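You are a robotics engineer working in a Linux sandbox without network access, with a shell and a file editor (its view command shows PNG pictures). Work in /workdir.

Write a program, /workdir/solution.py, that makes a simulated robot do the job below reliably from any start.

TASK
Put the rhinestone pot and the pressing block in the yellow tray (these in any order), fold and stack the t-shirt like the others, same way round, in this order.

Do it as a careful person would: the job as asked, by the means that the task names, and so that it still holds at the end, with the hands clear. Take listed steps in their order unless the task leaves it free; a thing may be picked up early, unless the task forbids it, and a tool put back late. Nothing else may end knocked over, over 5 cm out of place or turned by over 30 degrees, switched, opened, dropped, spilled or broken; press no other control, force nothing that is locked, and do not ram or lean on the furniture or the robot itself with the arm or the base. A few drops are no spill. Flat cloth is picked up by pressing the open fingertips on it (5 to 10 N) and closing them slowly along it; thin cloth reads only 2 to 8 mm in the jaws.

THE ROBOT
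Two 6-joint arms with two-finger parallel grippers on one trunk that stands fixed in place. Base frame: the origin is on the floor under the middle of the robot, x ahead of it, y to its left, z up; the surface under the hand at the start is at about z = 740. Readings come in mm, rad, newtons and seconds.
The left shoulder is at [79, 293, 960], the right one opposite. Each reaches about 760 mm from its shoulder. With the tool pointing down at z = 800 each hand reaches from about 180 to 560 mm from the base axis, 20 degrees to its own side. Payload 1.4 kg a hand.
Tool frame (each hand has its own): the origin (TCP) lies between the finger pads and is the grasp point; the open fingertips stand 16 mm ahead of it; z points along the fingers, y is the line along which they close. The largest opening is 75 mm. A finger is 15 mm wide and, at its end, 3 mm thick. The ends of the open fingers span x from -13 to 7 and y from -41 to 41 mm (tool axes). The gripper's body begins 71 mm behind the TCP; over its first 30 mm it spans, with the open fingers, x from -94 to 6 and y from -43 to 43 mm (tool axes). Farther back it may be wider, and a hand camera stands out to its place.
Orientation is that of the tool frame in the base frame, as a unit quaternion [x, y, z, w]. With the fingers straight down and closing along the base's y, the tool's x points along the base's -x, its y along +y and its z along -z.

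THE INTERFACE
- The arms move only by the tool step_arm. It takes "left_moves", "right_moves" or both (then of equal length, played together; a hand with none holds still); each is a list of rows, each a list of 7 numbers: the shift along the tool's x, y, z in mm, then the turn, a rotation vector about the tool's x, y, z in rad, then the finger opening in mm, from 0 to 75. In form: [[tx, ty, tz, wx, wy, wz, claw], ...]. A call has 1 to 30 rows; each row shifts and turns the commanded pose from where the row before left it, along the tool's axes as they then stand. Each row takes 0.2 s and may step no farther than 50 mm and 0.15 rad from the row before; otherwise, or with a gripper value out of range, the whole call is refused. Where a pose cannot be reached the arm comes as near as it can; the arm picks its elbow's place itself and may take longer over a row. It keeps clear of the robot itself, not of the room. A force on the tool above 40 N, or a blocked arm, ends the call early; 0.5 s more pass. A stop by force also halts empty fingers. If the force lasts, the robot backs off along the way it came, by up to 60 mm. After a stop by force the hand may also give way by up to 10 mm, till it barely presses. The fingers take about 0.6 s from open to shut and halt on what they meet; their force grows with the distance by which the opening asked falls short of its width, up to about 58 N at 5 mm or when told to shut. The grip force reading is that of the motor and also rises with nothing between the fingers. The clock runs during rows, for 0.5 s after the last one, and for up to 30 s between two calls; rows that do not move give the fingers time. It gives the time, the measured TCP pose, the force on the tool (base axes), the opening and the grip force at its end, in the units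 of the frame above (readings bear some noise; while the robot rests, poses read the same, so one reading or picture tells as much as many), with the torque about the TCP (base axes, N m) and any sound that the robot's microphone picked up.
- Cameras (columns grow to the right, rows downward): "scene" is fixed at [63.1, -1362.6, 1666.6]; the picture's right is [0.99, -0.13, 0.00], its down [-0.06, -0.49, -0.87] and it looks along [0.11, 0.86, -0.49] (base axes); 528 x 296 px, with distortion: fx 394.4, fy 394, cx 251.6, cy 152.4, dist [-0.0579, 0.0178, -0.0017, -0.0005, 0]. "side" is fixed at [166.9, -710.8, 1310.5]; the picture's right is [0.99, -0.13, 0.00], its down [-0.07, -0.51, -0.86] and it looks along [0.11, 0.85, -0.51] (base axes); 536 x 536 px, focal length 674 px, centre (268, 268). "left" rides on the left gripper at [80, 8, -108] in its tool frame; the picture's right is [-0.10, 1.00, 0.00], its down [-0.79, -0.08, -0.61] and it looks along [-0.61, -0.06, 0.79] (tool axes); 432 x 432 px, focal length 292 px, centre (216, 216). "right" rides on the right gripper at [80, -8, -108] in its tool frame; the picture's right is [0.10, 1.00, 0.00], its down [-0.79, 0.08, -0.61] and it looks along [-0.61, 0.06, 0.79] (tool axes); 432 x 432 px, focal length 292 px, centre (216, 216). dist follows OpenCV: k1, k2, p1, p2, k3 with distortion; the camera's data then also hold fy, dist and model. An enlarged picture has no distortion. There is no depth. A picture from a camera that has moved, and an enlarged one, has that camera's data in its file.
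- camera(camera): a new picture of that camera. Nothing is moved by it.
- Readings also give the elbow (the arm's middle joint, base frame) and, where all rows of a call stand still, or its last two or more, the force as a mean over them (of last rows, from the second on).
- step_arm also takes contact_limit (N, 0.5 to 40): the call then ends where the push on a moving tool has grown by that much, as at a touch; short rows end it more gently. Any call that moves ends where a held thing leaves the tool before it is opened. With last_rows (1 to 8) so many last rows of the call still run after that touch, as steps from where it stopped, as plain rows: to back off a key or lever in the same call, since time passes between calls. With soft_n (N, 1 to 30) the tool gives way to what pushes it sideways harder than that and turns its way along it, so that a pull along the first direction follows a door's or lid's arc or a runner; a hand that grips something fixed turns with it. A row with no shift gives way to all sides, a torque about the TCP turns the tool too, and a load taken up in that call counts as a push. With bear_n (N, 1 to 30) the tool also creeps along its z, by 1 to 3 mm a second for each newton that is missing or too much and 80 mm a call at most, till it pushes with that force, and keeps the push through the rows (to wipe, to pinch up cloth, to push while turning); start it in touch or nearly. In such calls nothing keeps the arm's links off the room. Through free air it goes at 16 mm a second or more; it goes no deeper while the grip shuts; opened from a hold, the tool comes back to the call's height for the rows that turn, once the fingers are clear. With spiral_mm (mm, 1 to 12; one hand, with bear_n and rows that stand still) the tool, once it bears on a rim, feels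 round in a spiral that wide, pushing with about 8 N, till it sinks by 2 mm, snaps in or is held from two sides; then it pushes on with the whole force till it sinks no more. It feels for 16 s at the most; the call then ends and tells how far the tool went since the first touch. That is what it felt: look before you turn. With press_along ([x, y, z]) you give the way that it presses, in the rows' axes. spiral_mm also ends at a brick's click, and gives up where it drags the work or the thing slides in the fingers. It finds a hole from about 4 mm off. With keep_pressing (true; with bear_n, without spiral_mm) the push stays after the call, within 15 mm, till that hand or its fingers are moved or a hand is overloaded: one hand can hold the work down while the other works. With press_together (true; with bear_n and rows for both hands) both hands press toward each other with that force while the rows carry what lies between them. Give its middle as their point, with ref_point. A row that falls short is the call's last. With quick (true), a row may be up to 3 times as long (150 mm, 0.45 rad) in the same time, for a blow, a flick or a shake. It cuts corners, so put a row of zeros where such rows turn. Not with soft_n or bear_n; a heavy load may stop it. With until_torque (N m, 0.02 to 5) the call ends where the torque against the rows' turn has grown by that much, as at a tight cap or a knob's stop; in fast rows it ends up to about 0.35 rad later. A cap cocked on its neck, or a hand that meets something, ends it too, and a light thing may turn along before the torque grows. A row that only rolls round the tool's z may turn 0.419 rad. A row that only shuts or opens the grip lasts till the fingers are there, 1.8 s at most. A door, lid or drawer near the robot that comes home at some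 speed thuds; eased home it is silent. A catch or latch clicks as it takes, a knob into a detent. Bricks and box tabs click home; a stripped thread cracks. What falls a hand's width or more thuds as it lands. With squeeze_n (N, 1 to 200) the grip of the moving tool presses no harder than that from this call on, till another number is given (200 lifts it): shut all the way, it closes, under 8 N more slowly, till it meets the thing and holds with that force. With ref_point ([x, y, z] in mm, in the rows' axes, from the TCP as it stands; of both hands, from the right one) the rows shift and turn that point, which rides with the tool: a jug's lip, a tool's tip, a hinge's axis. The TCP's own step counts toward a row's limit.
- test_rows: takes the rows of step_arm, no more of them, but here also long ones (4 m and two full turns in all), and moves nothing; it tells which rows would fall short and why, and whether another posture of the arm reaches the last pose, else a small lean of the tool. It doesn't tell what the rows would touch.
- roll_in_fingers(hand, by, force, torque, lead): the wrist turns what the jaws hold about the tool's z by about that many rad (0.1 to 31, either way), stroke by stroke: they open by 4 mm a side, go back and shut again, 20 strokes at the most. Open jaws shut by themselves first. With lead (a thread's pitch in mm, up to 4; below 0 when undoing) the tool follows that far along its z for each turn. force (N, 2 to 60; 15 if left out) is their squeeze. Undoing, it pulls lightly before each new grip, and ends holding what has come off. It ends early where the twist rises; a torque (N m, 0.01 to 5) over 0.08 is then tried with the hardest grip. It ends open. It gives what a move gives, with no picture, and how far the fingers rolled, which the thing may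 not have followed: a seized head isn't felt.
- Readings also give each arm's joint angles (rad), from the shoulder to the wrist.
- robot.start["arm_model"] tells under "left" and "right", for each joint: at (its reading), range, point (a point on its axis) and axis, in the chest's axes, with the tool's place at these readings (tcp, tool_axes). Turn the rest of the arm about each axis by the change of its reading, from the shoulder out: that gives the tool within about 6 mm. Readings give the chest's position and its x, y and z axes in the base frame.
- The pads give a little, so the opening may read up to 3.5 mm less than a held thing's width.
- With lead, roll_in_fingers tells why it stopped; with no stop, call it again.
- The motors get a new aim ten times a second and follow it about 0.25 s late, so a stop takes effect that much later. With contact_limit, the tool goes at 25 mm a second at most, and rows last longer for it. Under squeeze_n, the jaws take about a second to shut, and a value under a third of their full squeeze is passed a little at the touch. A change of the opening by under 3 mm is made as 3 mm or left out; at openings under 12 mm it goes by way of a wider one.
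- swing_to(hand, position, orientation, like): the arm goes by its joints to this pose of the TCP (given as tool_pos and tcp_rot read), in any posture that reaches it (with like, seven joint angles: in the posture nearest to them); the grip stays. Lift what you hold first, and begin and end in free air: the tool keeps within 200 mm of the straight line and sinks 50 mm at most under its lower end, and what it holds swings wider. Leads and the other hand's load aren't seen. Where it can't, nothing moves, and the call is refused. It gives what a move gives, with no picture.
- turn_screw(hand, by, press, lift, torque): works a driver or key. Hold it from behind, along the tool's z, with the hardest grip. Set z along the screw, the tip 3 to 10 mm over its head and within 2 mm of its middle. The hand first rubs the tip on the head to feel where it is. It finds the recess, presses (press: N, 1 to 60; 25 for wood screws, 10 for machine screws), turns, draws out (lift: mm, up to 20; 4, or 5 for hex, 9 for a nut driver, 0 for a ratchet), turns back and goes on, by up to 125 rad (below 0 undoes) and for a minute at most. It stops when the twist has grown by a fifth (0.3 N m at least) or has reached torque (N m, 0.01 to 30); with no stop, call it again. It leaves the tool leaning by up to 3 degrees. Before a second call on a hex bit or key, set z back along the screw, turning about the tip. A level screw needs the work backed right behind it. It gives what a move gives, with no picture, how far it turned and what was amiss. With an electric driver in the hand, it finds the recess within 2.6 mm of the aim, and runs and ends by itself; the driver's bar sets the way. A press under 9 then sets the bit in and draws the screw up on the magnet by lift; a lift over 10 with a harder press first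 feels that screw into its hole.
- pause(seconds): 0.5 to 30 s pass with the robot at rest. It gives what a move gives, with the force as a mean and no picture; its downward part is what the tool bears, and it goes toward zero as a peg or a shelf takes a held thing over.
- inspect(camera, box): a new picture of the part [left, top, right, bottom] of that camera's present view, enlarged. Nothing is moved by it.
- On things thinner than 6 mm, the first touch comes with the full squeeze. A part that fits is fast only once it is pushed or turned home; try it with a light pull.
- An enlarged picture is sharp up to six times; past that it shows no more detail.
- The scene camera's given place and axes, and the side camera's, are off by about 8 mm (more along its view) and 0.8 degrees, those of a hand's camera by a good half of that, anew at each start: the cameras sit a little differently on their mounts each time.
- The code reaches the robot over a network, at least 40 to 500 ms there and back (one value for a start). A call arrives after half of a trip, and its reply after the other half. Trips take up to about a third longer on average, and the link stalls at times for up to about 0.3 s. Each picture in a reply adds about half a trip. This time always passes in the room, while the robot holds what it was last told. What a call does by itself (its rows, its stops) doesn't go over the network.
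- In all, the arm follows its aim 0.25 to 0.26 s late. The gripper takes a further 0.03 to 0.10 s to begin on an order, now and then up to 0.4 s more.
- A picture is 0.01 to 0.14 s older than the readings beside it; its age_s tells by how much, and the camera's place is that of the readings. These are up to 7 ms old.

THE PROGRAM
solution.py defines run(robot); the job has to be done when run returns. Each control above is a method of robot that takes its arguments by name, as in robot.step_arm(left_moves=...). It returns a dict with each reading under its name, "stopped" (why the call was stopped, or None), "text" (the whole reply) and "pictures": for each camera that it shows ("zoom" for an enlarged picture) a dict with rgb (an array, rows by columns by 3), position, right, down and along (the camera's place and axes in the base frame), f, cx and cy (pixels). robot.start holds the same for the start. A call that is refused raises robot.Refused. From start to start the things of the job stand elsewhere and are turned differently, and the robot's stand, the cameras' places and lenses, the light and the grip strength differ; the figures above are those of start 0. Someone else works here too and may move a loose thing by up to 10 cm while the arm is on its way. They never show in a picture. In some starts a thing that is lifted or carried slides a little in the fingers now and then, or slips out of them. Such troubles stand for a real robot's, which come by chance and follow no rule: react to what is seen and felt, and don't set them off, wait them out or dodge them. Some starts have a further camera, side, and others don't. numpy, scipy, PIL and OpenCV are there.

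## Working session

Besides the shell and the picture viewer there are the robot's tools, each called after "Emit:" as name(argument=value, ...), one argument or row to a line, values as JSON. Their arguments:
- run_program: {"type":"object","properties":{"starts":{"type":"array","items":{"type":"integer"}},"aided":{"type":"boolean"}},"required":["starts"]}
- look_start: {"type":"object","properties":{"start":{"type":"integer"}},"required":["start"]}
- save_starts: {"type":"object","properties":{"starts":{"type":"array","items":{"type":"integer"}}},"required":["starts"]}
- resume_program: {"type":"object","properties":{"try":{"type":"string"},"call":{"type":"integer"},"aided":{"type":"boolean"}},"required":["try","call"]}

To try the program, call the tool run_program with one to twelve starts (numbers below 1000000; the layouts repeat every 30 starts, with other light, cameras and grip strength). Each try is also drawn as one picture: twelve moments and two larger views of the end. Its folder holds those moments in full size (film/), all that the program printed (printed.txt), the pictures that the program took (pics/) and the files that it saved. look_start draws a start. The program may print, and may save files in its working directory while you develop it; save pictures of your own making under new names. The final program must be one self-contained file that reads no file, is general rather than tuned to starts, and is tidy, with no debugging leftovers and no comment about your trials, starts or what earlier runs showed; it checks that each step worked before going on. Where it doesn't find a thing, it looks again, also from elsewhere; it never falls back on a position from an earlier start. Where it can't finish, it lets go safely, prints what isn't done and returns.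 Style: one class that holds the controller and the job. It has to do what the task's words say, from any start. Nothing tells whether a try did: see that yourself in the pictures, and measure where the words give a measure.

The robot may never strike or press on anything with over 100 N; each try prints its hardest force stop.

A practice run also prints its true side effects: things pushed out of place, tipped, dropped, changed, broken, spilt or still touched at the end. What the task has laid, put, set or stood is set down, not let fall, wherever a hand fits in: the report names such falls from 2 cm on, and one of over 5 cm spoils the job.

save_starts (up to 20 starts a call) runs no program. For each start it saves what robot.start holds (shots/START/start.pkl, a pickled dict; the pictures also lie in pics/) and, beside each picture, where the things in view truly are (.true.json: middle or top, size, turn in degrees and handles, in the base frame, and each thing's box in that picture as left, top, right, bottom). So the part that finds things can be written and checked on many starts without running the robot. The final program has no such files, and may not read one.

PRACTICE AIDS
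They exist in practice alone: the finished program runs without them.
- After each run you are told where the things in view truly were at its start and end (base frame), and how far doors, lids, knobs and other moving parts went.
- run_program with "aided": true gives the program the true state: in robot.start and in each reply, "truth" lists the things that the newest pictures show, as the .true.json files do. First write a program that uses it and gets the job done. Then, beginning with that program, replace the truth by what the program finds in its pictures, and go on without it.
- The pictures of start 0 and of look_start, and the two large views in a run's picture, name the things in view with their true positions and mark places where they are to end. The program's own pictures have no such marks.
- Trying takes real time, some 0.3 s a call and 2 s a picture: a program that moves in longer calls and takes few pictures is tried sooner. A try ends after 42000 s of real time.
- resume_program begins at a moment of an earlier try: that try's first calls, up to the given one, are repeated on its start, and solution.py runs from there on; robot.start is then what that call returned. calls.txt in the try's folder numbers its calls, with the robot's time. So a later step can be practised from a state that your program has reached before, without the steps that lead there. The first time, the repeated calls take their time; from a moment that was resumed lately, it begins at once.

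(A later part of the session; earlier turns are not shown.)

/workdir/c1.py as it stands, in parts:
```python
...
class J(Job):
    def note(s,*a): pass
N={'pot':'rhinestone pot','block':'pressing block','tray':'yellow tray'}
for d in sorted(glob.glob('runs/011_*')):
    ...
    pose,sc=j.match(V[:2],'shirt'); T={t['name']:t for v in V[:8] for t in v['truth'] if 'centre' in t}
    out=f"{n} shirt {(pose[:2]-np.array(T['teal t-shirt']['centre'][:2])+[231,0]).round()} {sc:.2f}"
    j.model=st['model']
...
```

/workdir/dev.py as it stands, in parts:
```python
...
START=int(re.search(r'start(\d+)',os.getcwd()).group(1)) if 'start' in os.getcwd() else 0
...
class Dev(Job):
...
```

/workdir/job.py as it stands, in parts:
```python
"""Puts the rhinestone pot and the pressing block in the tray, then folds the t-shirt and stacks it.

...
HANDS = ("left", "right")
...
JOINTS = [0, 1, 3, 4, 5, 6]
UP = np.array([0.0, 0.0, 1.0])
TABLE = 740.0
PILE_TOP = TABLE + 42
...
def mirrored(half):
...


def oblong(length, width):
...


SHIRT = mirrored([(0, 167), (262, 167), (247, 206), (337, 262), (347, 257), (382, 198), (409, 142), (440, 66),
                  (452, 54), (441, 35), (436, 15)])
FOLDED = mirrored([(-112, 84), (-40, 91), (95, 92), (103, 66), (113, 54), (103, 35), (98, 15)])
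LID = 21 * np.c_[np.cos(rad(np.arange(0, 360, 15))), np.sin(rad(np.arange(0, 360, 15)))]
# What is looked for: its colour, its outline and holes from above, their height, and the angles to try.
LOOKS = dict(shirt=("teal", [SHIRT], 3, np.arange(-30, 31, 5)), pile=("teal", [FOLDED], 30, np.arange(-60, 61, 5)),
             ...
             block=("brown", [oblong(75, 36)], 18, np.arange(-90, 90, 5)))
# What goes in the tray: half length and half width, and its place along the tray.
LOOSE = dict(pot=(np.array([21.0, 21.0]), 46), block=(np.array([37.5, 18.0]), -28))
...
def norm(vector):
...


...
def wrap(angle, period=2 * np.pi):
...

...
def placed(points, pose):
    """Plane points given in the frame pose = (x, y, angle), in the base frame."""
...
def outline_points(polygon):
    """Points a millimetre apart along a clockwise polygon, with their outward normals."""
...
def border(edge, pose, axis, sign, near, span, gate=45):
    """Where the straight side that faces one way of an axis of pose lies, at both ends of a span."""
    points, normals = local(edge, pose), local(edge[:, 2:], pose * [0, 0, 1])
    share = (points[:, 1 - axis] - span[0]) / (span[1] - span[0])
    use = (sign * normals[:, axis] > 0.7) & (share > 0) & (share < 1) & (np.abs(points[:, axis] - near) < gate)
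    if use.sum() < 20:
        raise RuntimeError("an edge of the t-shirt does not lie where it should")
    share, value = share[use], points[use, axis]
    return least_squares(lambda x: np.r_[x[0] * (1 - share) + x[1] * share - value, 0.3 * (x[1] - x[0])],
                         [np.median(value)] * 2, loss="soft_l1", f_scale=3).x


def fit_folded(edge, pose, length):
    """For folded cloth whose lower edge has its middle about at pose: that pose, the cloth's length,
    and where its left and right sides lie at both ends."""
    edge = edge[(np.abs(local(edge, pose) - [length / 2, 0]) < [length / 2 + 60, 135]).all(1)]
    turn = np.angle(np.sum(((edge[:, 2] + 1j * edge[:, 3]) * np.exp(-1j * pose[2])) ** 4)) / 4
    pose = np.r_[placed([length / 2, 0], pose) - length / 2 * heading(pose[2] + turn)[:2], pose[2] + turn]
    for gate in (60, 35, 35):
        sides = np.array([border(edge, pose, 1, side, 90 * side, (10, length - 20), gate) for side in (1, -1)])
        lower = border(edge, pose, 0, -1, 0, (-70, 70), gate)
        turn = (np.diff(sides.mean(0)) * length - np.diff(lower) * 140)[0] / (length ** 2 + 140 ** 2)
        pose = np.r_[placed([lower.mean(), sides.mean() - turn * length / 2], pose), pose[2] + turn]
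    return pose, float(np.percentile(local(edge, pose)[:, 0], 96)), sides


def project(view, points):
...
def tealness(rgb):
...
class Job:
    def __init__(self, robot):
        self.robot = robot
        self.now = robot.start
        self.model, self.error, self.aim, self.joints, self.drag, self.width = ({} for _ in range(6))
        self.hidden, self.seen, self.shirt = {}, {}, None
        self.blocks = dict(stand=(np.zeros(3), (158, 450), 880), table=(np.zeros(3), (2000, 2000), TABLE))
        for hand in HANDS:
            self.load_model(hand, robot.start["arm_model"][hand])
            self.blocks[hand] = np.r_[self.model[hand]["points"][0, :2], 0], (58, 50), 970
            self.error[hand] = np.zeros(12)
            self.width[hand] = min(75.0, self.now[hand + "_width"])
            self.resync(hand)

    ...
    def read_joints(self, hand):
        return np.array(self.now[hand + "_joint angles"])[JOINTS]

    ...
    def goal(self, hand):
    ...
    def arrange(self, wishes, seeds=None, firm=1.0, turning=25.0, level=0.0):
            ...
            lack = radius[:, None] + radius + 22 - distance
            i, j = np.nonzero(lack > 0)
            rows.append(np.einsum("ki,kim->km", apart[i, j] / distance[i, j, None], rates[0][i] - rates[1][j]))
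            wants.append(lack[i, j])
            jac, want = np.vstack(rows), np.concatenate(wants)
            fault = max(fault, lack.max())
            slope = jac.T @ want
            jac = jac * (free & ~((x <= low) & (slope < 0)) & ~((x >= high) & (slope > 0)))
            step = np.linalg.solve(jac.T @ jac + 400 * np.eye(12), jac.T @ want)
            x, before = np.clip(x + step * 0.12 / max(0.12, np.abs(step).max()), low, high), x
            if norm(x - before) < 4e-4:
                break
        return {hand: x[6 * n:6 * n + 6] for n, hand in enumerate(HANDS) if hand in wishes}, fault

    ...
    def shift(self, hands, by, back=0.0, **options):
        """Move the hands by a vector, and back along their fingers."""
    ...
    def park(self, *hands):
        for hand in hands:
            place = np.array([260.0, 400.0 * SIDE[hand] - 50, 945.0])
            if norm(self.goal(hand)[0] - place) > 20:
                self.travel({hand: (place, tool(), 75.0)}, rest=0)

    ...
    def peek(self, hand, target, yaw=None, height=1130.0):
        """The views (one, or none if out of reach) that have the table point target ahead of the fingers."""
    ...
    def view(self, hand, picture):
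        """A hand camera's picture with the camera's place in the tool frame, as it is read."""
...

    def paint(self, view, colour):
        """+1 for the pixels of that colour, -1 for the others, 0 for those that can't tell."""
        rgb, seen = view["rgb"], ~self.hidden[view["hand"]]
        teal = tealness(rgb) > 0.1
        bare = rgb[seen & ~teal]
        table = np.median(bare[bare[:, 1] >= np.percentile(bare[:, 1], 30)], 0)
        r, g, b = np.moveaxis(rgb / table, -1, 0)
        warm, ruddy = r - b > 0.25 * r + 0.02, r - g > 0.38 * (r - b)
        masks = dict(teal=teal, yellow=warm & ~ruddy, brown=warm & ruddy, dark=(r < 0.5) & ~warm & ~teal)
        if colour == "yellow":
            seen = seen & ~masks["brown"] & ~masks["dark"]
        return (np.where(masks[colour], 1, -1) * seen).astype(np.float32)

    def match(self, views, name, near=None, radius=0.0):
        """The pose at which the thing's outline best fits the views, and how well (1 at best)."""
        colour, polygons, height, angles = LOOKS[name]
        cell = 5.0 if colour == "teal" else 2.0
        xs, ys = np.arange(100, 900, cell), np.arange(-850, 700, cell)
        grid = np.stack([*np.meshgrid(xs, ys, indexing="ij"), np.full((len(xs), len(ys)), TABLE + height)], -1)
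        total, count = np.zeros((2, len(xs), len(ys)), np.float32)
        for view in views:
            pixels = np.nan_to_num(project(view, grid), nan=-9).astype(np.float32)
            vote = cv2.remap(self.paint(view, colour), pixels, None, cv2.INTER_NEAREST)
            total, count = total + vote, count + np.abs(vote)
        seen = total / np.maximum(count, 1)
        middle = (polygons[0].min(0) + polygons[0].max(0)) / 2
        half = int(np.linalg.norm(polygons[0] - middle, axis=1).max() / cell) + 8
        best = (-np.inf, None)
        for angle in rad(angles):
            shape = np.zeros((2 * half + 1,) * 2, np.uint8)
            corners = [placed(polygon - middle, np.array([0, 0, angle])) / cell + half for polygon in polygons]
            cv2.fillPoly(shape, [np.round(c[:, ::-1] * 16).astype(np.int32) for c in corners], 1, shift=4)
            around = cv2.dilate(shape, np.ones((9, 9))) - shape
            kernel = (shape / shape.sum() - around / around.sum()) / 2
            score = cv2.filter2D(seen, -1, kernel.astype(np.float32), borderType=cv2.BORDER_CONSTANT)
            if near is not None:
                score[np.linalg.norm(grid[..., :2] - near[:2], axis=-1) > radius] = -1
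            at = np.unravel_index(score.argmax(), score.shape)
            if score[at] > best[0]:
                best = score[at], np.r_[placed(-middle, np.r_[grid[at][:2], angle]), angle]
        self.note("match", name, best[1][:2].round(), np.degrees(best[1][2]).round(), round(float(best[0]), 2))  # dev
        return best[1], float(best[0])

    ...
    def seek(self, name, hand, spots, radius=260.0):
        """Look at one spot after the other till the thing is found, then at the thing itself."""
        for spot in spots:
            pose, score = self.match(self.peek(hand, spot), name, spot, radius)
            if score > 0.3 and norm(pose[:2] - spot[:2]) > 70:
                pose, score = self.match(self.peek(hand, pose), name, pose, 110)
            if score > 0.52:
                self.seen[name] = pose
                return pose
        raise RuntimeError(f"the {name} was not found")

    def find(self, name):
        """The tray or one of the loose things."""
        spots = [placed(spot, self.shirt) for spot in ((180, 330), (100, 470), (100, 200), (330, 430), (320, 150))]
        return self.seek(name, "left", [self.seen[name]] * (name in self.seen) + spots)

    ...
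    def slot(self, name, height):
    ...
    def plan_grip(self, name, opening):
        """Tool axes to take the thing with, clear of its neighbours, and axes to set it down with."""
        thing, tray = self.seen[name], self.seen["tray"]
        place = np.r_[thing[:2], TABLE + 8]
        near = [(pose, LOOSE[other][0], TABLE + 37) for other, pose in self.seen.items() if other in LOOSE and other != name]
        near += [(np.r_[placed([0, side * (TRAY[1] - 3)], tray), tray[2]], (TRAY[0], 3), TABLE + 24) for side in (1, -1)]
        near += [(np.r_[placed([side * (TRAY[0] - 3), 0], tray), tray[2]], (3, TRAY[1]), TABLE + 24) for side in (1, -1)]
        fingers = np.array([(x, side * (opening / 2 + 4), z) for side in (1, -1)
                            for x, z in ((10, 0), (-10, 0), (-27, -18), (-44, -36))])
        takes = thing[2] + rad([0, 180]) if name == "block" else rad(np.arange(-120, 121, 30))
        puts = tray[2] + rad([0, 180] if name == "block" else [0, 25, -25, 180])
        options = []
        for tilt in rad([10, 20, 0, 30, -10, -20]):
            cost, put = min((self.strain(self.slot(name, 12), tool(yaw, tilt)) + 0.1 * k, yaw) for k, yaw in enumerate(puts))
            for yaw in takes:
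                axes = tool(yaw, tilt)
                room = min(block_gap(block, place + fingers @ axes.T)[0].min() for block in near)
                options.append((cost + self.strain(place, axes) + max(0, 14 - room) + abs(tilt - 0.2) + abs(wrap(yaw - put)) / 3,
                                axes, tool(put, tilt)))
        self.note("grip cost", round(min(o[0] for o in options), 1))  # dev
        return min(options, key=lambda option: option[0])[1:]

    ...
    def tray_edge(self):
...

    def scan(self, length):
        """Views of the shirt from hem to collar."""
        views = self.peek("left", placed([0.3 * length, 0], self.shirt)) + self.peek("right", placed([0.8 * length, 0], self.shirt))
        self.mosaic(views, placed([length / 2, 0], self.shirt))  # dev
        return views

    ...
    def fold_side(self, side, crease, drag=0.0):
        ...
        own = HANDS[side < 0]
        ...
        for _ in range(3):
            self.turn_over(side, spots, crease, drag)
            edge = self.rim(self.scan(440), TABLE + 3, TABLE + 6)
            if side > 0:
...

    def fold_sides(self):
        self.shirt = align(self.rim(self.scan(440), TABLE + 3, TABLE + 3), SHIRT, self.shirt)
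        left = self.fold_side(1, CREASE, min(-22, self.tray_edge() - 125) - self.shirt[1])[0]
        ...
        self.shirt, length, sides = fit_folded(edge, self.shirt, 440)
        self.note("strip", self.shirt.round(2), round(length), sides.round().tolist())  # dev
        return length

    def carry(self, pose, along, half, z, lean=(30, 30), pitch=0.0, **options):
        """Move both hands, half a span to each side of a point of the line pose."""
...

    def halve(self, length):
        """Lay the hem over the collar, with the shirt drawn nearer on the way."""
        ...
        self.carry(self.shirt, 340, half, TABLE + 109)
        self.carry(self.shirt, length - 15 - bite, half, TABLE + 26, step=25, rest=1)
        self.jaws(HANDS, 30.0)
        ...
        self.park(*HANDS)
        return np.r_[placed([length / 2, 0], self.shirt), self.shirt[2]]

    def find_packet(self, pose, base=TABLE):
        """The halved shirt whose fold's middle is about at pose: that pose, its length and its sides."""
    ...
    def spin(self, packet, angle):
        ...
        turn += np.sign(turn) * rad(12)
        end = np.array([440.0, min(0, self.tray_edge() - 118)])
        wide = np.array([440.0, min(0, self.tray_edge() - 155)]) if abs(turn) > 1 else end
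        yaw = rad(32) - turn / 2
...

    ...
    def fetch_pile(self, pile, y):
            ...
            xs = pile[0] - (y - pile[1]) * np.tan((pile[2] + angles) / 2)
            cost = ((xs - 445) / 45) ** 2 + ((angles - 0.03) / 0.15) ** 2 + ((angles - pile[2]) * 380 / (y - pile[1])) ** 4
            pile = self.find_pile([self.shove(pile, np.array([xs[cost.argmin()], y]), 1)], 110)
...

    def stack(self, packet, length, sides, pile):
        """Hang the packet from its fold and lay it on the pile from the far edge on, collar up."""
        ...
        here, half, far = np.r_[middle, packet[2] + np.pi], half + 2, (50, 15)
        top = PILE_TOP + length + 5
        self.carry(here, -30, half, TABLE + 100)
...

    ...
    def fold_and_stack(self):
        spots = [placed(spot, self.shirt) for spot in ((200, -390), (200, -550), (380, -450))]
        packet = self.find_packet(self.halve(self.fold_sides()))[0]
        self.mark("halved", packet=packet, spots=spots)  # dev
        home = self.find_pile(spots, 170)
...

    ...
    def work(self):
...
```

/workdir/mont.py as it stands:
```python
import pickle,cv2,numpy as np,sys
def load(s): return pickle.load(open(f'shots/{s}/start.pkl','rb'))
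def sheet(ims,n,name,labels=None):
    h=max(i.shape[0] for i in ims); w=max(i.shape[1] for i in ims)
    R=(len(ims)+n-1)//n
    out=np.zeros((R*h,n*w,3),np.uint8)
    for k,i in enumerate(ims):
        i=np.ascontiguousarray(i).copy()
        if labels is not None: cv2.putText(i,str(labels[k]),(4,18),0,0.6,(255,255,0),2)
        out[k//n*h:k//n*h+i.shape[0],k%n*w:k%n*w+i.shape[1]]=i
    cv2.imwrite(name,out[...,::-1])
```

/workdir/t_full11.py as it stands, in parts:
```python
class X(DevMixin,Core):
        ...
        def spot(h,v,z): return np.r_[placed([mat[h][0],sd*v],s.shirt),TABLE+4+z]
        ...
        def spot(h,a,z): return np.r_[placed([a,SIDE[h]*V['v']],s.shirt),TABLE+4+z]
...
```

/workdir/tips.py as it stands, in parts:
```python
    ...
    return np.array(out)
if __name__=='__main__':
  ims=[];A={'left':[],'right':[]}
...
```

View /workdir/v.png

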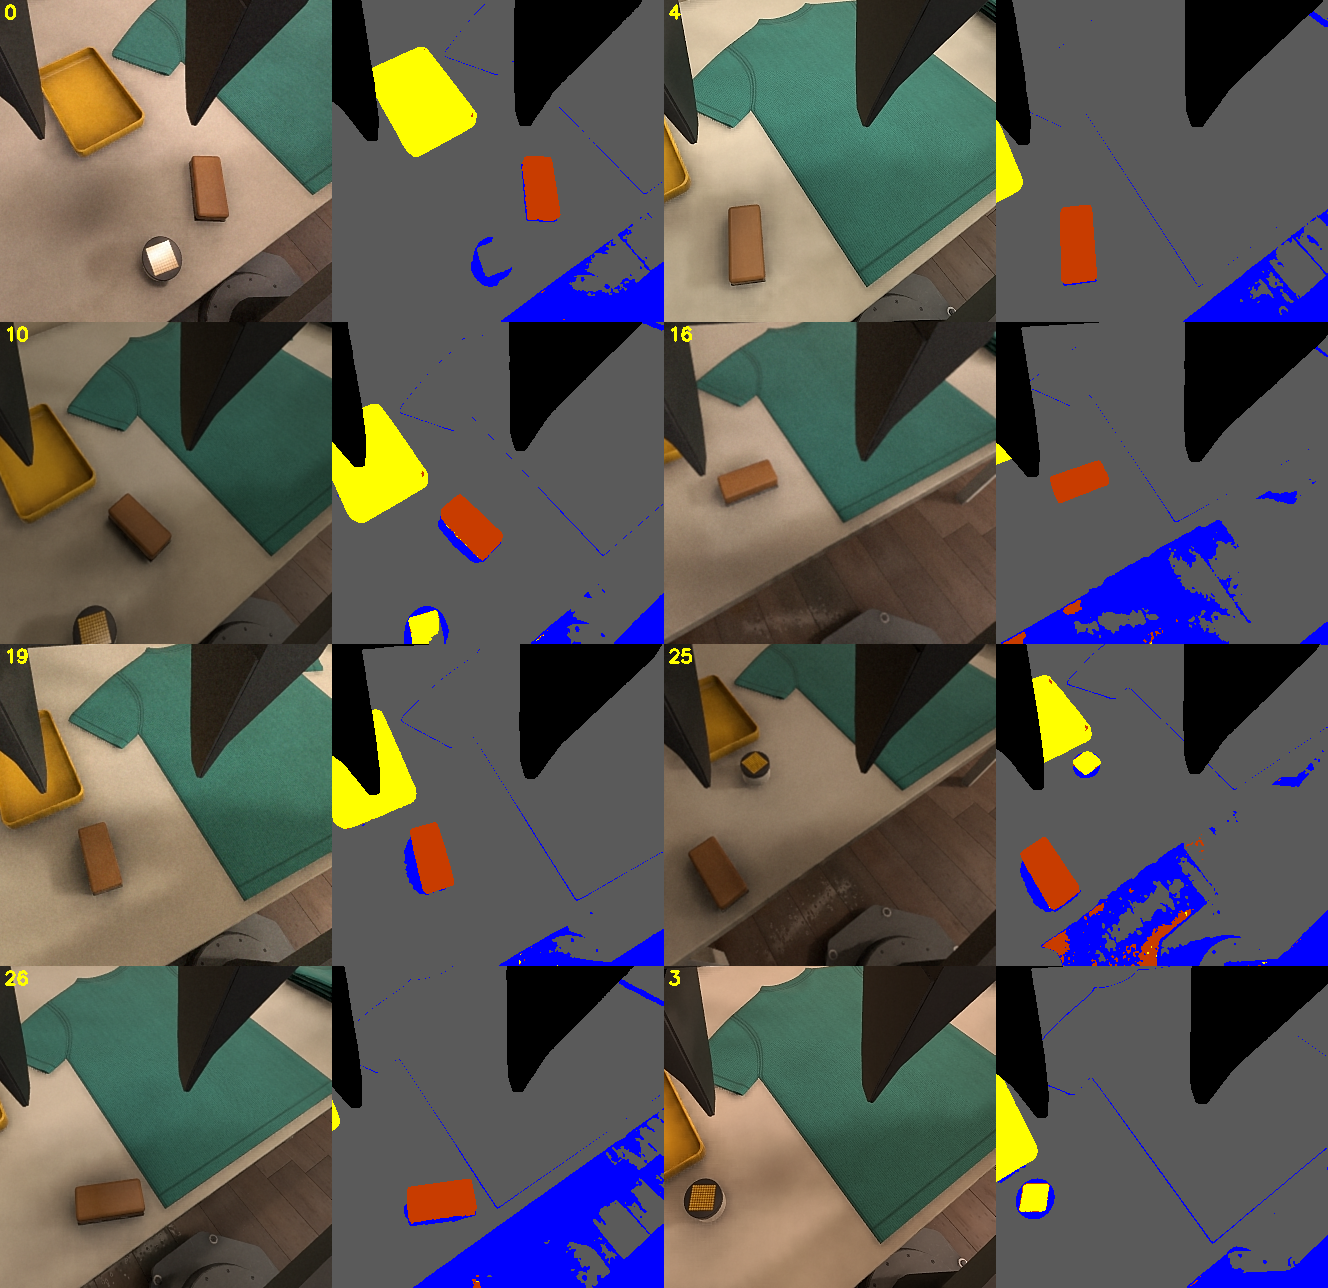

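```bash
cd /workdir && python - <<'E'
s=open('job.py').read()
def rep(a,b):
    global s
    assert s.count(a)==1,(a,s.count(a)); s=s.replace(a,b)
a=s.index('# What is looked for'); b=s.index('# What goes in the tray')
s=s[:a]+'''# What is looked for: its colour, its outline and holes from above, between which heights, and the angles to try.
LOOKS = dict(shirt=("teal", [SHIRT], (3, 3), np.arange(-30, 31, 5)),
             pile=("teal", [FOLDED], (10, 32), np.arange(-60, 61, 5)),
             tray=("yellow", [oblong(170, 110)], (4, 24), np.arange(-90, 90, 3)),
             pot=("dark", [LID, oblong(28, 28)], (31, 33), np.arange(0, 90, 10)),
             block=("brown", [oblong(75, 36)], (9, 26), np.arange(-90, 90, 5)))
'''+s[b:]
a=s.index('    def paint('); b=s.index('    def match(')
s=s[:a]+'''    def paint(self, view, colour):
        """+1 for the pixels of that colour, -1 for the others, 0 for those that can't tell."""
        rgb, seen = view["rgb"], ~self.hidden[view["hand"]]
        teal = tealness(rgb) > 0.1
        bare = rgb[seen & ~teal]
        r, g, b = np.moveaxis(rgb / np.median(bare[bare[:, 1] >= np.percentile(bare[:, 1], 30)], 0), -1, 0)
        warm, ruddy = r - b > 0.25 * r + 0.02, r - g > 0.38 * (r - b)
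        if colour == "dark":
            shade = r / (cv2.morphologyEx(r, cv2.MORPH_CLOSE, np.ones((25, 25))) + 0.01)
            vote = np.where(teal, -1, np.clip((0.68 - shade) / 0.15, -1, 1))
        elif colour == "yellow":
            vote = np.where(warm, 1.0 - ruddy, np.where((r < 0.4) & ~teal, 0, -1))
        else:
            vote = np.where(teal if colour == "teal" else warm & ruddy, 1, -1)
        return (vote * seen).astype(np.float32)

'''+s[b:]
rep('''        colour, polygons, height, angles = LOOKS[name]''','''        colour, polygons, heights, angles = LOOKS[name]''')
rep('''        grid = np.stack([*np.meshgrid(xs, ys, indexing="ij"), np.full((len(xs), len(ys)), TABLE + height)], -1)
''','''        grid = np.stack([*np.meshgrid(xs, ys, indexing="ij"), np.full((len(xs), len(ys)), TABLE)], -1)
''')
rep('''            pixels = np.nan_to_num(project(view, grid), nan=-9).astype(np.float32)
            vote = cv2.remap(self.paint(view, colour), pixels, None, cv2.INTER_NEAREST)
''','''            paint = self.paint(view, colour)
            vote = np.min([cv2.remap(paint, np.nan_to_num(project(view, grid + z * UP), nan=-9).astype(np.float32),
                                     None, cv2.INTER_LINEAR) for z in heights], 0)
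''')
open('job.py','w').write(s)
E
python c1.py
```

```text
0 shirt [ 2. -5.] 0.69 | pot [(0.56,-15,8)] f0.21 | block [(0.92,-13,5,3),(0.42,-11,3,3)] f0.40 | tray [(0.86,-9,6,0),(0.82,-9,10,0)] f0.23
1 shirt [ 2. -5.] 0.77 | pot [(0.8,1,-2),(0.4,1,0)] f0.21 | block [(0.84,-1,-1,0),(0.65,-1,-3,-4)] f0.45 | tray [(0.93,4,-2,-2),(0.83,4,-4,-2)] f0.31
10 shirt [-18.  10.] 0.76 | pot [(0.52,5,2)] f0.32 | block [(0.89,5,3,0),(0.86,7,1,-4)] f0.28 | tray [(0.86,7,4,0),(0.77,7,4,0)] f0.23
13 shirt [ -8. -10.] 0.87 | pot [(0.74,-2,2)] f0.29 | block [(0.86,-2,1,5),(0.54,0,3,5)] f0.47 | tray [(0.85,1,2,0),(0.57,-3,0,0)] f0.23
16 shirt [-38.   5.] 0.80 | pot [(0.79,11,-6)] f0.28 | block [(0.85,10,-4,0),(0.82,8,-6,0)] f0.45 | tray [(0.71,13,-4,0),(0.49,13,-6,0)] f0.35
19 shirt [ -3. -15.] 0.77 | pot [(0.74,-19,12),(0.47,-19,12)] f0.20 | block [(0.93,-17,7,3),(0.9,-15,5,3)] f0.28 | tray [(0.72,-13,12,3),(0.61,-17,12,3)] f0.22
25 shirt [ 13. -15.] 0.71 | pot [(0.58,-6,-1),(0.57,-4,-1)] f0.27 | block [(0.91,-6,0,0)] f0.50 | tray [(0.86,-3,0,0),(0.56,-3,-4,0)] f0.29
26 shirt [2. 5.] 0.86 | pot [(0.31,-6,-3)] f0.23 | block [(0.88,-2,0,-1),(0.52,-2,0,-1)] f0.40 | tray [(0.83,-1,2,0),(0.76,-1,2,0)] f0.23
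3 shirt [ -3. -10.] 0.70 | pot [(0.78,-14,13),(0.76,-12,15)] f0.16 | block [] f0.40 | tray [(0.89,-13,20,3),(0.37,-13,20,3)] f0.78
4 shirt [  7. -10.] 0.82 | pot [(0.37,-5,2),(0.3,-7,0)] f0.19 | block [(0.89,-5,0,-1),(0.83,-3,0,-1)] f0.28 | tray [(0.85,-3,4,0),(0.84,-5,0,0)] f0.23
6 shirt [-12.   5.] 0.79 | pot [(0.48,-5,11)] f0.29 | block [(0.86,-1,7,-3),(0.83,-3,5,-3)] f0.42 | tray [(0.82,-1,12,0),(0.47,-3,8,0)] f0.22
7 shirt [-8.  5.] 0.74 | pot [(0.76,3,1)] f0.30 | block [(0.82,1,-2,2),(0.81,3,-2,-2)] f0.35 | tray [(0.89,3,0,0),(0.81,3,-2,0)] f0.22
```

```bash
cd /workdir && python - <<'E'
s=open('job.py').read()
def rep(a,b):
    global s
    assert s.count(a)==1,(a,s.count(a)); s=s.replace(a,b)
rep('''            if score > 0.3 and norm(pose[:2] - spot[:2]) > 70:
                pose, score = self.match(self.peek(hand, pose), name, pose, 110)
            if score > 0.52:
''','''            if score > 0.28 and (score < 0.6 or norm(pose[:2] - spot[:2]) > 70):
                pose, score = self.match(self.peek(hand, pose, height=1020), name, pose, 110)
            if score > 0.5:
''')
open('job.py','w').write(s)
E
cat > dry.py <<'E'
import sys,pickle,json,glob,numpy as np,time
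from job import *
from mont import load
np.set_printoptions(suppress=True,linewidth=200)
PILES=pickle.load(open('piles.pkl','rb'))
def ypr(R):
    z=R[:,2]; return np.degrees([np.arctan2(-R[0,1],R[1,1]),np.arctan2(z[0],-z[2]),np.arctan2(z[1],-z[2])]).round().astype(int)
class Rob:
    Refused=KeyError
    def __init__(s,n): s.start=load(n)
def edges(poly,pose):
    p,n=outline_points(poly); return np.c_[placed(p,pose),placed(n,pose*[0,0,1])]
class D(Job):
    V=dict(slant=8,own=20,sweep=1,pitch=30,end=90); verbose=False
    def __init__(s,n):
        super().__init__(Rob(n)); T={}
        for f in glob.glob(f'shots/{n}/pics/*.true.json'):
            for t in json.load(open(f))['things']:
                if 'centre' in t: T[t['name']]=t
        c=T['teal t-shirt']['centre']; s.true=dict(shirt=np.array([c[0]-231,c[1],0.]))
        for k,name,d in (('tray','yellow tray',(275,338)),('pot','rhinestone pot',(100,400)),('block','pressing block',(100,260))):
            t=T.get(name); s.true[k]=np.r_[t['centre'][:2],wrap(rad(t['yaw']+90*(k=='tray')),np.pi)] if t else np.r_[s.true['shirt'][:2]+d,0]
        p=PILES.get(n,(460,-500,0)); s.true['pile']=np.r_[p[:2],rad(p[2])]; s.poly=SHIRT; s.cur=None; s.n=n
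    def who(s):
        import inspect
        return [f.function for f in inspect.stack(0)[2:8] if f.function not in('follow','line','travel','send','shift','jaws','note','carry')][0]
    def note(s,*a):
        if s.verbose or a[0].startswith('FAULT') or (a[0]=='grip cost' and a[1]>3): print(s.n,s.who(),*a)
    def shot(s,*a): pass
    def mosaic(s,*a): pass
    def mark(s,*a,**k): pass
    def survey(s): s.shirt=s.true['shirt'].copy()
    def look(s,h): return h
    def match(s,v,name,near=None,radius=0): return s.true[name].copy(),0.9*bool(v)
    def carries(s,n): return True
    def holds(s,h): return True
    def move_to_tray(s,name):
        super().move_to_tray(name); s.true[name]=np.r_[s.slot(name,0)[:2],s.true['tray'][2]]
    def rim(s,v,lo,hi):
        if hi==TABLE+32: return edges(FOLDED,s.true['pile'])
        if lo>PILE_TOP: return edges(FOLDED,s.true['pile'])
        if s.cur is not None: return edges(mirrored([(0,90),(220,90)]),s.cur)
        return edges(s.poly,s.shirt)
    def turn_over(s,side,*a):
        super().turn_over(side,*a); s.poly=np.c_[s.poly[:,0],np.clip(s.poly[:,1],-90 if side<0 else -999,90)]
        if side<0: s.poly=mirrored([(0,90),(440,90)])
    def halve(s,l): s.cur=super().halve(l); return s.cur
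    def spin(s,*a): s.cur=super().spin(*a); return s.cur
    def shove(s,*a):
        s.true['pile']=super().shove(*a); print(s.n,'pile',a[0][:2].round(),np.degrees(a[0][2]).round(),'->',s.true['pile'][:2].round(),np.degrees(s.true['pile'][2]).round()) if s.verbose or a[2]>0 else 0
        return s.true['pile']
    def send(s,tracks,**k):
        for h,t in tracks.items():
            jump=np.abs(np.diff([s.joints[h]]+[x[0] for x in t],axis=0)).max()
            if jump>0.35: print(s.n,s.who(),'JUMP',h,round(jump,2))
            s.joints[h]=t[-1][0]; s.width[h]=t[-1][1]
            q=np.zeros(7); q[JOINTS]=t[-1][0]; s.now=dict(s.now); s.now[h+'_joint angles']=q
            if s.verbose: print('  ',s.who(),h,s.pose(h)[0].round(),ypr(s.pose(h)[1]))
        return True
if __name__=='__main__':
    D.verbose='-v' in sys.argv
    for n in [int(a) for a in sys.argv[1:] if a!='-v']: D(n).work()
E
cat > c3.py <<'E'
exec(open('c1.py').read().split("for d in")[0])
for d in sorted(glob.glob('runs/011_*')):
    n=int(d.split('start')[1]); j=J(Rob(n)); st=pickle.load(open(d+'/state.pkl','rb')); j.hidden=st['hidden']
    out=str(n)
    for tag,k,pose,L in (('two',2,None,440),('three',1,st['packet'],220)):
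        i=int(glob.glob(f'{d}/t*_{tag}.png')[0].split('/t')[1][:2]); V=[pickle.load(open(glob.glob(f'{d}/v{m:02d}*')[0],'rb')) for m in range(i-k,i)]
        for v in V: v['rgb']=cv2.GaussianBlur(v['rgb'].astype(np.float32),(0,0),0.8)
        if pose is None:
            t=[t for t in V[0]['truth'] if t['name']=='teal t-shirt'][0]; pose=np.array([t['neck'][0]-434,t['neck'][1],0.])
        try:
            p,l,sides=fit_folded(j.rim(V,744,746+8*(k==1)),pose,L); out+=f' | {p[:2].round()} {np.degrees(p[2]):.0f} L{l:.0f} {sides.round().astype(int).tolist()}'
        except RuntimeError as e: out+=' | '+str(e)
    print(out)
E
python c3.py; time python dry.py 0 1 2 3 6 7 10 11 12 13 16 18 19 20 25 26
```

```text
0 | an edge of the t-shirt does not lie where it should | [400. -49.] 1 L210 [[93, 91], [-96, -87]]
1 | [253. -51.] 1 L427 [[102, 93], [-102, -93]] | [393. -42.] -1 L213 [[97, 106], [-93, -110]]
10 | [211. -38.] -0 L431 [[99, 91], [-98, -92]] | [393. -22.] -4 L213 [[94, 105], [-91, -108]]
13 | [248. -36.] -2 L424 [[96, 88], [-96, -87]] | [398. -41.] -3 L199 [[86, 95], [-88, -93]]
16 | [311. -30.] -2 L418 [[99, 87], [-99, -87]] | [398. -30.] -4 L204 [[92, 94], [-93, -93]]
19 | [194. -31.] -2 L431 [[103, 90], [-101, -92]] | an edge of the t-shirt does not lie where it should
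25 | [303. -23.] -4 L430 [[93, 90], [-93, -90]] | [402. -27.] -5 L215 [[94, 91], [-96, -90]]
26 | [256. -20.] 1 L427 [[102, 88], [-103, -87]] | [403. -15.] -3 L215 [[95, 94], [-93, -95]]
3 | [205.  -7.] 1 L429 [[101, 92], [-101, -92]] | [393. -14.] 6 L205 [[101, 99], [-100, -100]]
4 | [199. -13.] -1 L432 [[97, 97], [-96, -98]] | [386. -15.] -2 L221 [[101, 93], [-91, -103]]
6 | [312. -42.] -0 L429 [[100, 88], [-100, -89]] | [393. -32.] -2 L211 [[98, 89], [-95, -91]]
7 | [300. -38.] -2 L427 [[101, 88], [-101, -88]] | [396. -37.] -4 L205 [[93, 95], [-97, -90]]
Not done: putting the pot and the block in the tray; folding and stacking the t-shirt ('tray').
Not done: putting the pot and the block in the tray; folding and stacking the t-shirt ('tray').
Not done: putting the pot and the block in the tray; folding and stacking the t-shirt ('tray').
Not done: putting the pot and the block in the tray; folding and stacking the t-shirt ('tray').
Not done: putting the pot and the block in the tray; folding and stacking the t-shirt ('tray').
Not done: putting the pot and the block in the tray; folding and stacking the t-shirt ('tray').
Not done: putting the pot and the block in the tray; folding and stacking the t-shirt ('tray').
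Not done: putting the pot and the block in the tray; folding and stacking the t-shirt ('tray').
Not done: putting the pot and the block in the tray; folding and stacking the t-shirt ('tray').
Not done: putting the pot and the block in the tray; folding and stacking the t-shirt ('tray').
Not done: putting the pot and the block in the tray; folding and stacking the t-shirt ('tray').
Not done: putting the pot and the block in the tray; folding and stacking the t-shirt ('tray').
Not done: putting the pot and the block in the tray; folding and stacking the t-shirt ('tray').
Not done: putting the pot and the block in the tray; folding and stacking the t-shirt ('tray').
Not done: putting the pot and the block in the tray; folding and stacking the t-shirt ('tray').
Not done: putting the pot and the block in the tray; folding and stacking the t-shirt ('tray').
real	0m2.776s
user	0m2.933s
sys	0m0.029s
```

```bash
cd /workdir && python - <<'E'
s=open('job.py').read()
def rep(a,b):
    global s
    assert s.count(a)==1,(a,s.count(a)); s=s.replace(a,b)
rep('''[self.seen[name]] * (name in self.seen) + spots)''','''[self.seen.get(name, spots[0]), *spots])''')
rep('''        raise RuntimeError("an edge of the t-shirt does not lie where it should")
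''','''        return np.full(2, float(near))
''')
rep('''    """Where the straight side that faces one way of an axis of pose lies, at both ends of a span."""''','''    """Where the side that faces one way of an axis of pose lies at both ends of a span (at near, if unseen)."""''')
rep('''135]).all(1)]
    turn''','''135]).all(1)]
    if len(edge) < 200:
        raise RuntimeError("the t-shirt does not lie where it should")
    turn''')
rep('''self.rim(self.scan(440), TABLE + 3, TABLE + 6)''','''self.rim(self.scan(), TABLE + 4, TABLE + 9)''')
rep('''self.rim(self.scan(440), TABLE + 3, TABLE + 3)''','''self.rim(self.scan(), TABLE + 3, TABLE + 3)''')
rep('''    def scan(self, length):''','''    def scan(self):''')
rep('''placed([0.3 * length, 0], self.shirt)) + self.peek("right", placed([0.8 * length, 0], self.shirt))''','''placed([130, 0], self.shirt)) + self.peek("right", placed([350, 0], self.shirt))''')
rep('''placed([length / 2, 0], self.shirt))  # dev''','''placed([220, 0], self.shirt))  # dev''')
rep('''sides.round().tolist())  # dev
        return length
''','''sides.round().tolist())  # dev
        if length < 380 or np.abs(sides).max() > 125:
            raise RuntimeError("the t-shirt's sides are not folded straight")
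''')
rep('''    def halve(self, length):''','''    def halve(self):''')
rep('''length - 15 - bite, half''','''428 - bite, half''')
rep('''np.r_[placed([length / 2, 0], self.shirt), self.shirt[2]]''','''np.r_[placed([225, 0], self.shirt), self.shirt[2]]''')
rep('''        packet = self.find_packet(self.halve(self.fold_sides()))[0]
''','''        self.mark("stowed", spots=spots)  # dev
        self.fold_sides()
        self.mark("strip", spots=spots)  # dev
        packet = self.find_packet(self.halve())[0]
''')
rep('''top = PILE_TOP + length + 5''','''top = PILE_TOP + length + 15''')
open('job.py','w').write(s)
s=open('dry.py').read()
rep('def halve(s,l): s.cur=super().halve(l)','def halve(s): s.cur=super().halve()')
rep('(220,90)]),s.cur','(212,90)]),s.cur')
open('dry.py','w').write(s)
E
time python dry.py 0 1 2 3 6 7 10 11 12 13 16 18 19 20 25 26 | cut -c1-150
```

```text
0 park FAULT way 21
0 turn_over JUMP right 0.37
0 park FAULT way 20
0 park FAULT way 16
0 shove FAULT 14 [array([ 460., -715.,  754.])]
0 pile [ 419. -584.] 28.0 -> [ 356. -245.] -7.0
1 turn_over JUMP left 0.35
1 pile [ 472. -455.] -16.0 -> [ 495. -240.] 4.0
2 turn_over FAULT 22 [array([347.,  50., 769.]), array([630., -31., 805.])]
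2 turn_over FAULT 24 [array([347.,  47., 764.]), array([630., -41., 789.])]
2 turn_over FAULT 25 [array([347.,  44., 753.]), array([629., -50., 753.])]
2 turn_over JUMP left 0.35
2 shove FAULT 18 [array([ 489., -662.,  812.])]
2 shove FAULT 19 [array([ 489., -662.,  793.])]
2 shove FAULT 20 [array([ 489., -662.,  773.])]
2 shove FAULT 22 [array([ 489., -662.,  754.])]
2 shove JUMP right 0.41
2 shove FAULT 15 [array([ 489., -655.,  745.])]
2 shove FAULT 21 [array([ 490., -652.,  742.])]
2 shove FAULT 21 [array([ 490., -652.,  742.])]
2 shove FAULT 13 [array([ 492., -636.,  742.])]
2 shove FAULT 18 [array([ 493., -631.,  742.])]
2 shove FAULT 16 [array([ 495., -618.,  742.])]
2 shove FAULT 14 [array([ 498., -606.,  742.])]
2 pile [ 494. -527.] -7.0 -> [ 497. -240.] 6.0
3 park FAULT way 21
3 turn_over JUMP right 0.37
3 park FAULT way 13
3 pile [ 509. -414.] -6.0 -> [ 511. -240.] 5.0
3 stack FAULT 30 [array([ 632., -159., 1034.]), array([ 644., -299., 1034.])]
3 stack FAULT 30 [array([ 632., -159., 1034.]), array([ 644., -299., 1034.])]
3 stack FAULT 22 [array([ 620., -160.,  989.]), array([ 632., -300.,  989.])]
6 turn_over FAULT 22 [array([347.,  50., 769.]), array([630., -32., 805.])]
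6 turn_over FAULT 24 [array([347.,  47., 764.]), array([630., -41., 789.])]
6 turn_over FAULT 15 [array([347.,  44., 753.]), array([629., -50., 753.])]
6 turn_over JUMP left 0.35
6 pile [ 470. -454.] 24.0 -> [ 421. -240.] 2.0
7 turn_over FAULT 21 [array([347.,  47., 764.]), array([630., -41., 789.])]
7 turn_over FAULT 17 [array([347.,  44., 753.]), array([629., -50., 753.])]
7 turn_over FAULT 17 [array([347.,  44., 753.]), array([629., -50., 753.])]
7 turn_over JUMP left 0.35
7 shove FAULT 14 [array([ 508., -707.,  793.])]
7 shove FAULT 17 [array([ 508., -707.,  773.])]
7 shove FAULT 20 [array([ 509., -708.,  754.])]
7 shove FAULT 16 [array([ 505., -700.,  744.])]
7 shove FAULT 19 [array([ 505., -698.,  742.])]
7 shove FAULT 19 [array([ 505., -698.,  742.])]
7 shove FAULT 15 [array([ 497., -678.,  742.])]
7 pile [ 474. -576.] 22.0 -> [ 413. -245.] -1.0
10 park FAULT way 21
10 turn_over JUMP right 0.37
10 park FAULT way 21
10 pile [ 455. -500.] 4.0 -> [ 441. -240.] 2.0
11 turn_over FAULT 22 [array([347.,  50., 769.]), array([630., -32., 805.])]
11 turn_over FAULT 24 [array([347.,  47., 764.]), array([630., -41., 789.])]
11 turn_over FAULT 15 [array([347.,  44., 753.]), array([629., -50., 753.])]
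11 turn_over JUMP left 0.35
11 pile [ 460. -500.] 0.0 -> [ 455. -240.] 2.0
12 turn_over FAULT 21 [array([347.,  47., 764.]), array([630., -41., 789.])]
12 turn_over FAULT 17 [array([347.,  44., 753.]), array([629., -50., 753.])]
12 turn_over FAULT 17 [array([347.,  44., 753.]), array([629., -50., 753.])]
12 turn_over JUMP left 0.35
12 pile [ 460. -515.] -4.0 -> [ 462. -245.] 3.0
13 turn_over JUMP left 0.35
13 shove FAULT 16 [array([ 497., -587.,  831.])]
13 shove FAULT 14 [array([ 497., -587.,  812.])]
13 shove FAULT 13 [array([ 497., -587.,  793.])]
13 pile [ 502. -451.] -10.0 -> [ 509. -240.] 6.0
13 stack FAULT 28 [array([ 629., -157., 1034.]), array([ 644., -296., 1034.])]
13 stack FAULT 28 [array([ 629., -157., 1034.]), array([ 644., -296., 1034.])]
13 stack FAULT 20 [array([ 617., -158.,  989.]), array([ 632., -297.,  989.])]
16 turn_over FAULT 22 [array([347.,  50., 769.]), array([630., -32., 805.])]
16 turn_over FAULT 24 [array([347.,  47., 764.]), array([630., -41., 789.])]
16 turn_over FAULT 28 [array([347.,  44., 753.]), array([629., -50., 753.])]
16 turn_over FAULT 16 [array([347.,  44., 753.]), array([629., -50., 753.])]
16 turn_over JUMP left 0.35
16 shove JUMP right 0.41
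16 shove FAULT 13 [array([ 521., -578.,  742.])]
16 shove FAULT 18 [array([ 522., -573.,  742.])]
16 shove FAULT 16 [array([ 525., -560.,  742.])]
16 shove FAULT 14 [array([ 527., -547.,  742.])]
16 pile [ 519. -469.] -6.0 -> [ 517. -240.] 7.0
16 stack FAULT 29 [array([ 636., -155., 1034.]), array([ 653., -294., 1034.])]
16 stack FAULT 29 [array([ 636., -155., 1034.]), array([ 653., -294., 1034.])]
16 stack FAULT 21 [array([ 624., -156.,  989.]), array([ 641., -295.,  989.])]
18 turn_over FAULT 21 [array([347.,  47., 764.]), array([630., -41., 789.])]
18 turn_over FAULT 17 [array([347.,  44., 753.]), array([629., -50., 753.])]
18 turn_over FAULT 17 [array([347.,  44., 753.]), array([629., -50., 753.])]
18 turn_over JUMP left 0.35
18 pile [ 460. -500.] 0.0 -> [ 456. -251.] 2.0
19 park FAULT way 21
19 turn_over JUMP right 0.37
19 park FAULT way 21
19 pile [ 491. -462.] 11.0 -> [ 464. -240.] 3.0
20 park FAULT way 21
20 turn_over JUMP right 0.37
20 park FAULT way 20
20 park FAULT way 16
20 pile [ 373. -548.] 21.0 -> [ 338. -245.] -8.0
20 stack JUMP left 0.35
25 turn_over FAULT 21 [array([347.,  47., 764.]), array([630., -41., 789.])]
25 turn_over FAULT 17 [array([347.,  44., 753.]), array([629., -50., 753.])]
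25 turn_over FAULT 17 [array([347.,  44., 753.]), array([629., -50., 753.])]
25 turn_over JUMP left 0.35
25 pile [ 457. -516.] -1.0 -> [ 455. -245.] 2.0
26 turn_over JUMP left 0.36
26 turn_over JUMP left 0.35
26 pile [ 404. -428.] 9.0 -> [ 391. -240.] -1.0
real	4m19.349s
user	4m19.472s
sys	0m0.032s
```

```bash
cd /workdir && python - <<'E'
s=open('job.py').read()
def rep(a,b):
    global s
    assert s.count(a)==1,(a,s.count(a)); s=s.replace(a,b)
rep('400 * np.eye(12)','(400 + 250 * firm * fault) * np.eye(12)')
rep('''        end = np.array([440.0, min(0, self.tray_edge() - 118)])
''','''        end = np.array([435.0, min(35, self.tray_edge() - 118)])
''')
rep('''cost = ((xs - 445) / 45) ** 2''','''cost = ((xs - 435) / 50) ** 4''')
open('job.py','w').write(s)
E
(python dry.py 0 2 3 6 7 > /tmp/a.txt &  python dry.py 13 16 19 20 21 > /tmp/b.txt; wait; cat /tmp/a.txt /tmp/b.txt) | cut -c1-150
```

```text
0 park JUMP right 0.36
0 turn_over JUMP right 0.36
0 park FAULT way 10
0 park FAULT way 13
0 pile [ 419. -584.] 28.0 -> [ 374. -245.] -13.0
2 turn_over JUMP left 0.35
2 shove JUMP right 0.42
2 pile [ 494. -527.] -7.0 -> [ 486. -205.] 10.0
3 park JUMP right 0.36
3 turn_over JUMP right 0.36
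3 park FAULT way 19
3 park FAULT way 16
3 park FAULT way 13
3 pile [ 509. -414.] -6.0 -> [ 498. -205.] 12.0
6 turn_over JUMP left 0.35
6 pile [ 470. -454.] 24.0 -> [ 413. -205.] 2.0
6 stack JUMP left 0.35
7 turn_over JUMP left 0.35
7 pile [ 474. -576.] 22.0 -> [ 407. -245.] 1.0
13 turn_over JUMP left 0.35
13 pile [ 502. -451.] -10.0 -> [ 496. -205.] 13.0
16 turn_over JUMP left 0.35
16 shove JUMP right 0.43
16 pile [ 519. -469.] -6.0 -> [ 498. -205.] 15.0
19 park JUMP right 0.36
19 turn_over JUMP right 0.36
19 park FAULT way 10
19 park FAULT way 13
19 pile [ 491. -462.] 11.0 -> [ 459. -205.] 3.0
20 park JUMP right 0.36
20 turn_over JUMP right 0.36
20 park FAULT way 10
20 park FAULT way 13
20 pile [ 373. -548.] 21.0 -> [ 365. -245.] -18.0
21 park JUMP right 0.36
21 turn_over JUMP right 0.36
21 park FAULT way 10
21 park FAULT way 13
21 shove JUMP right 0.42
21 pile [ 494. -537.] -3.0 -> [ 481. -245.] 8.0
```

```bash
cd /workdir && python - <<'E'
s=open('job.py').read()
def rep(a,b):
    global s
    assert s.count(a)==1,(a,s.count(a)); s=s.replace(a,b)
rep('((xs - 435) / 50) ** 4','((xs - 420) / 65) ** 4')
rep('''            if norm(self.goal(hand)[0] - place) > 20:
''','''            if self.goal(hand)[0][2] < 880:
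                self.shift([hand], (900 - self.goal(hand)[0][2]) * UP)
            if norm(self.goal(hand)[0] - place) > 20:
''')
rep('''        for hand in HANDS:
            if self.pose(hand)[0][2] < TABLE + 120:
                self.shift([hand], 80 * UP)
        self.park(*HANDS)
''','''        self.park(*sorted(HANDS, key=lambda hand: self.goal(hand)[0][0]))
''')
open('job.py','w').write(s)
E
cat > t.py <<'E'
def run(robot):
    k=[0,1,2,3,5,6,7,10,13,16,19,20].index(START)
    Dev.V=dict(slant=8,own=(20,20,0)[k%3],sweep=(1,0,1)[k%3],pitch=(30,15)[k//3%2],end=90)
    d=Dev(robot); d.note(Dev.V)
    try: d.work()
    except Exception: d.note(traceback.format_exc()); print('CRASH')
E
cat job.py dev.py t.py > solution.py; python dry.py 0 20 | cut -c1-150
```

```text
0 turn_over JUMP right 0.36
0 pile [ 419. -584.] 28.0 -> [ 353. -245.] -6.0
20 turn_over JUMP right 0.36
20 pile [ 373. -548.] 21.0 -> [ 341. -245.] -9.0
```

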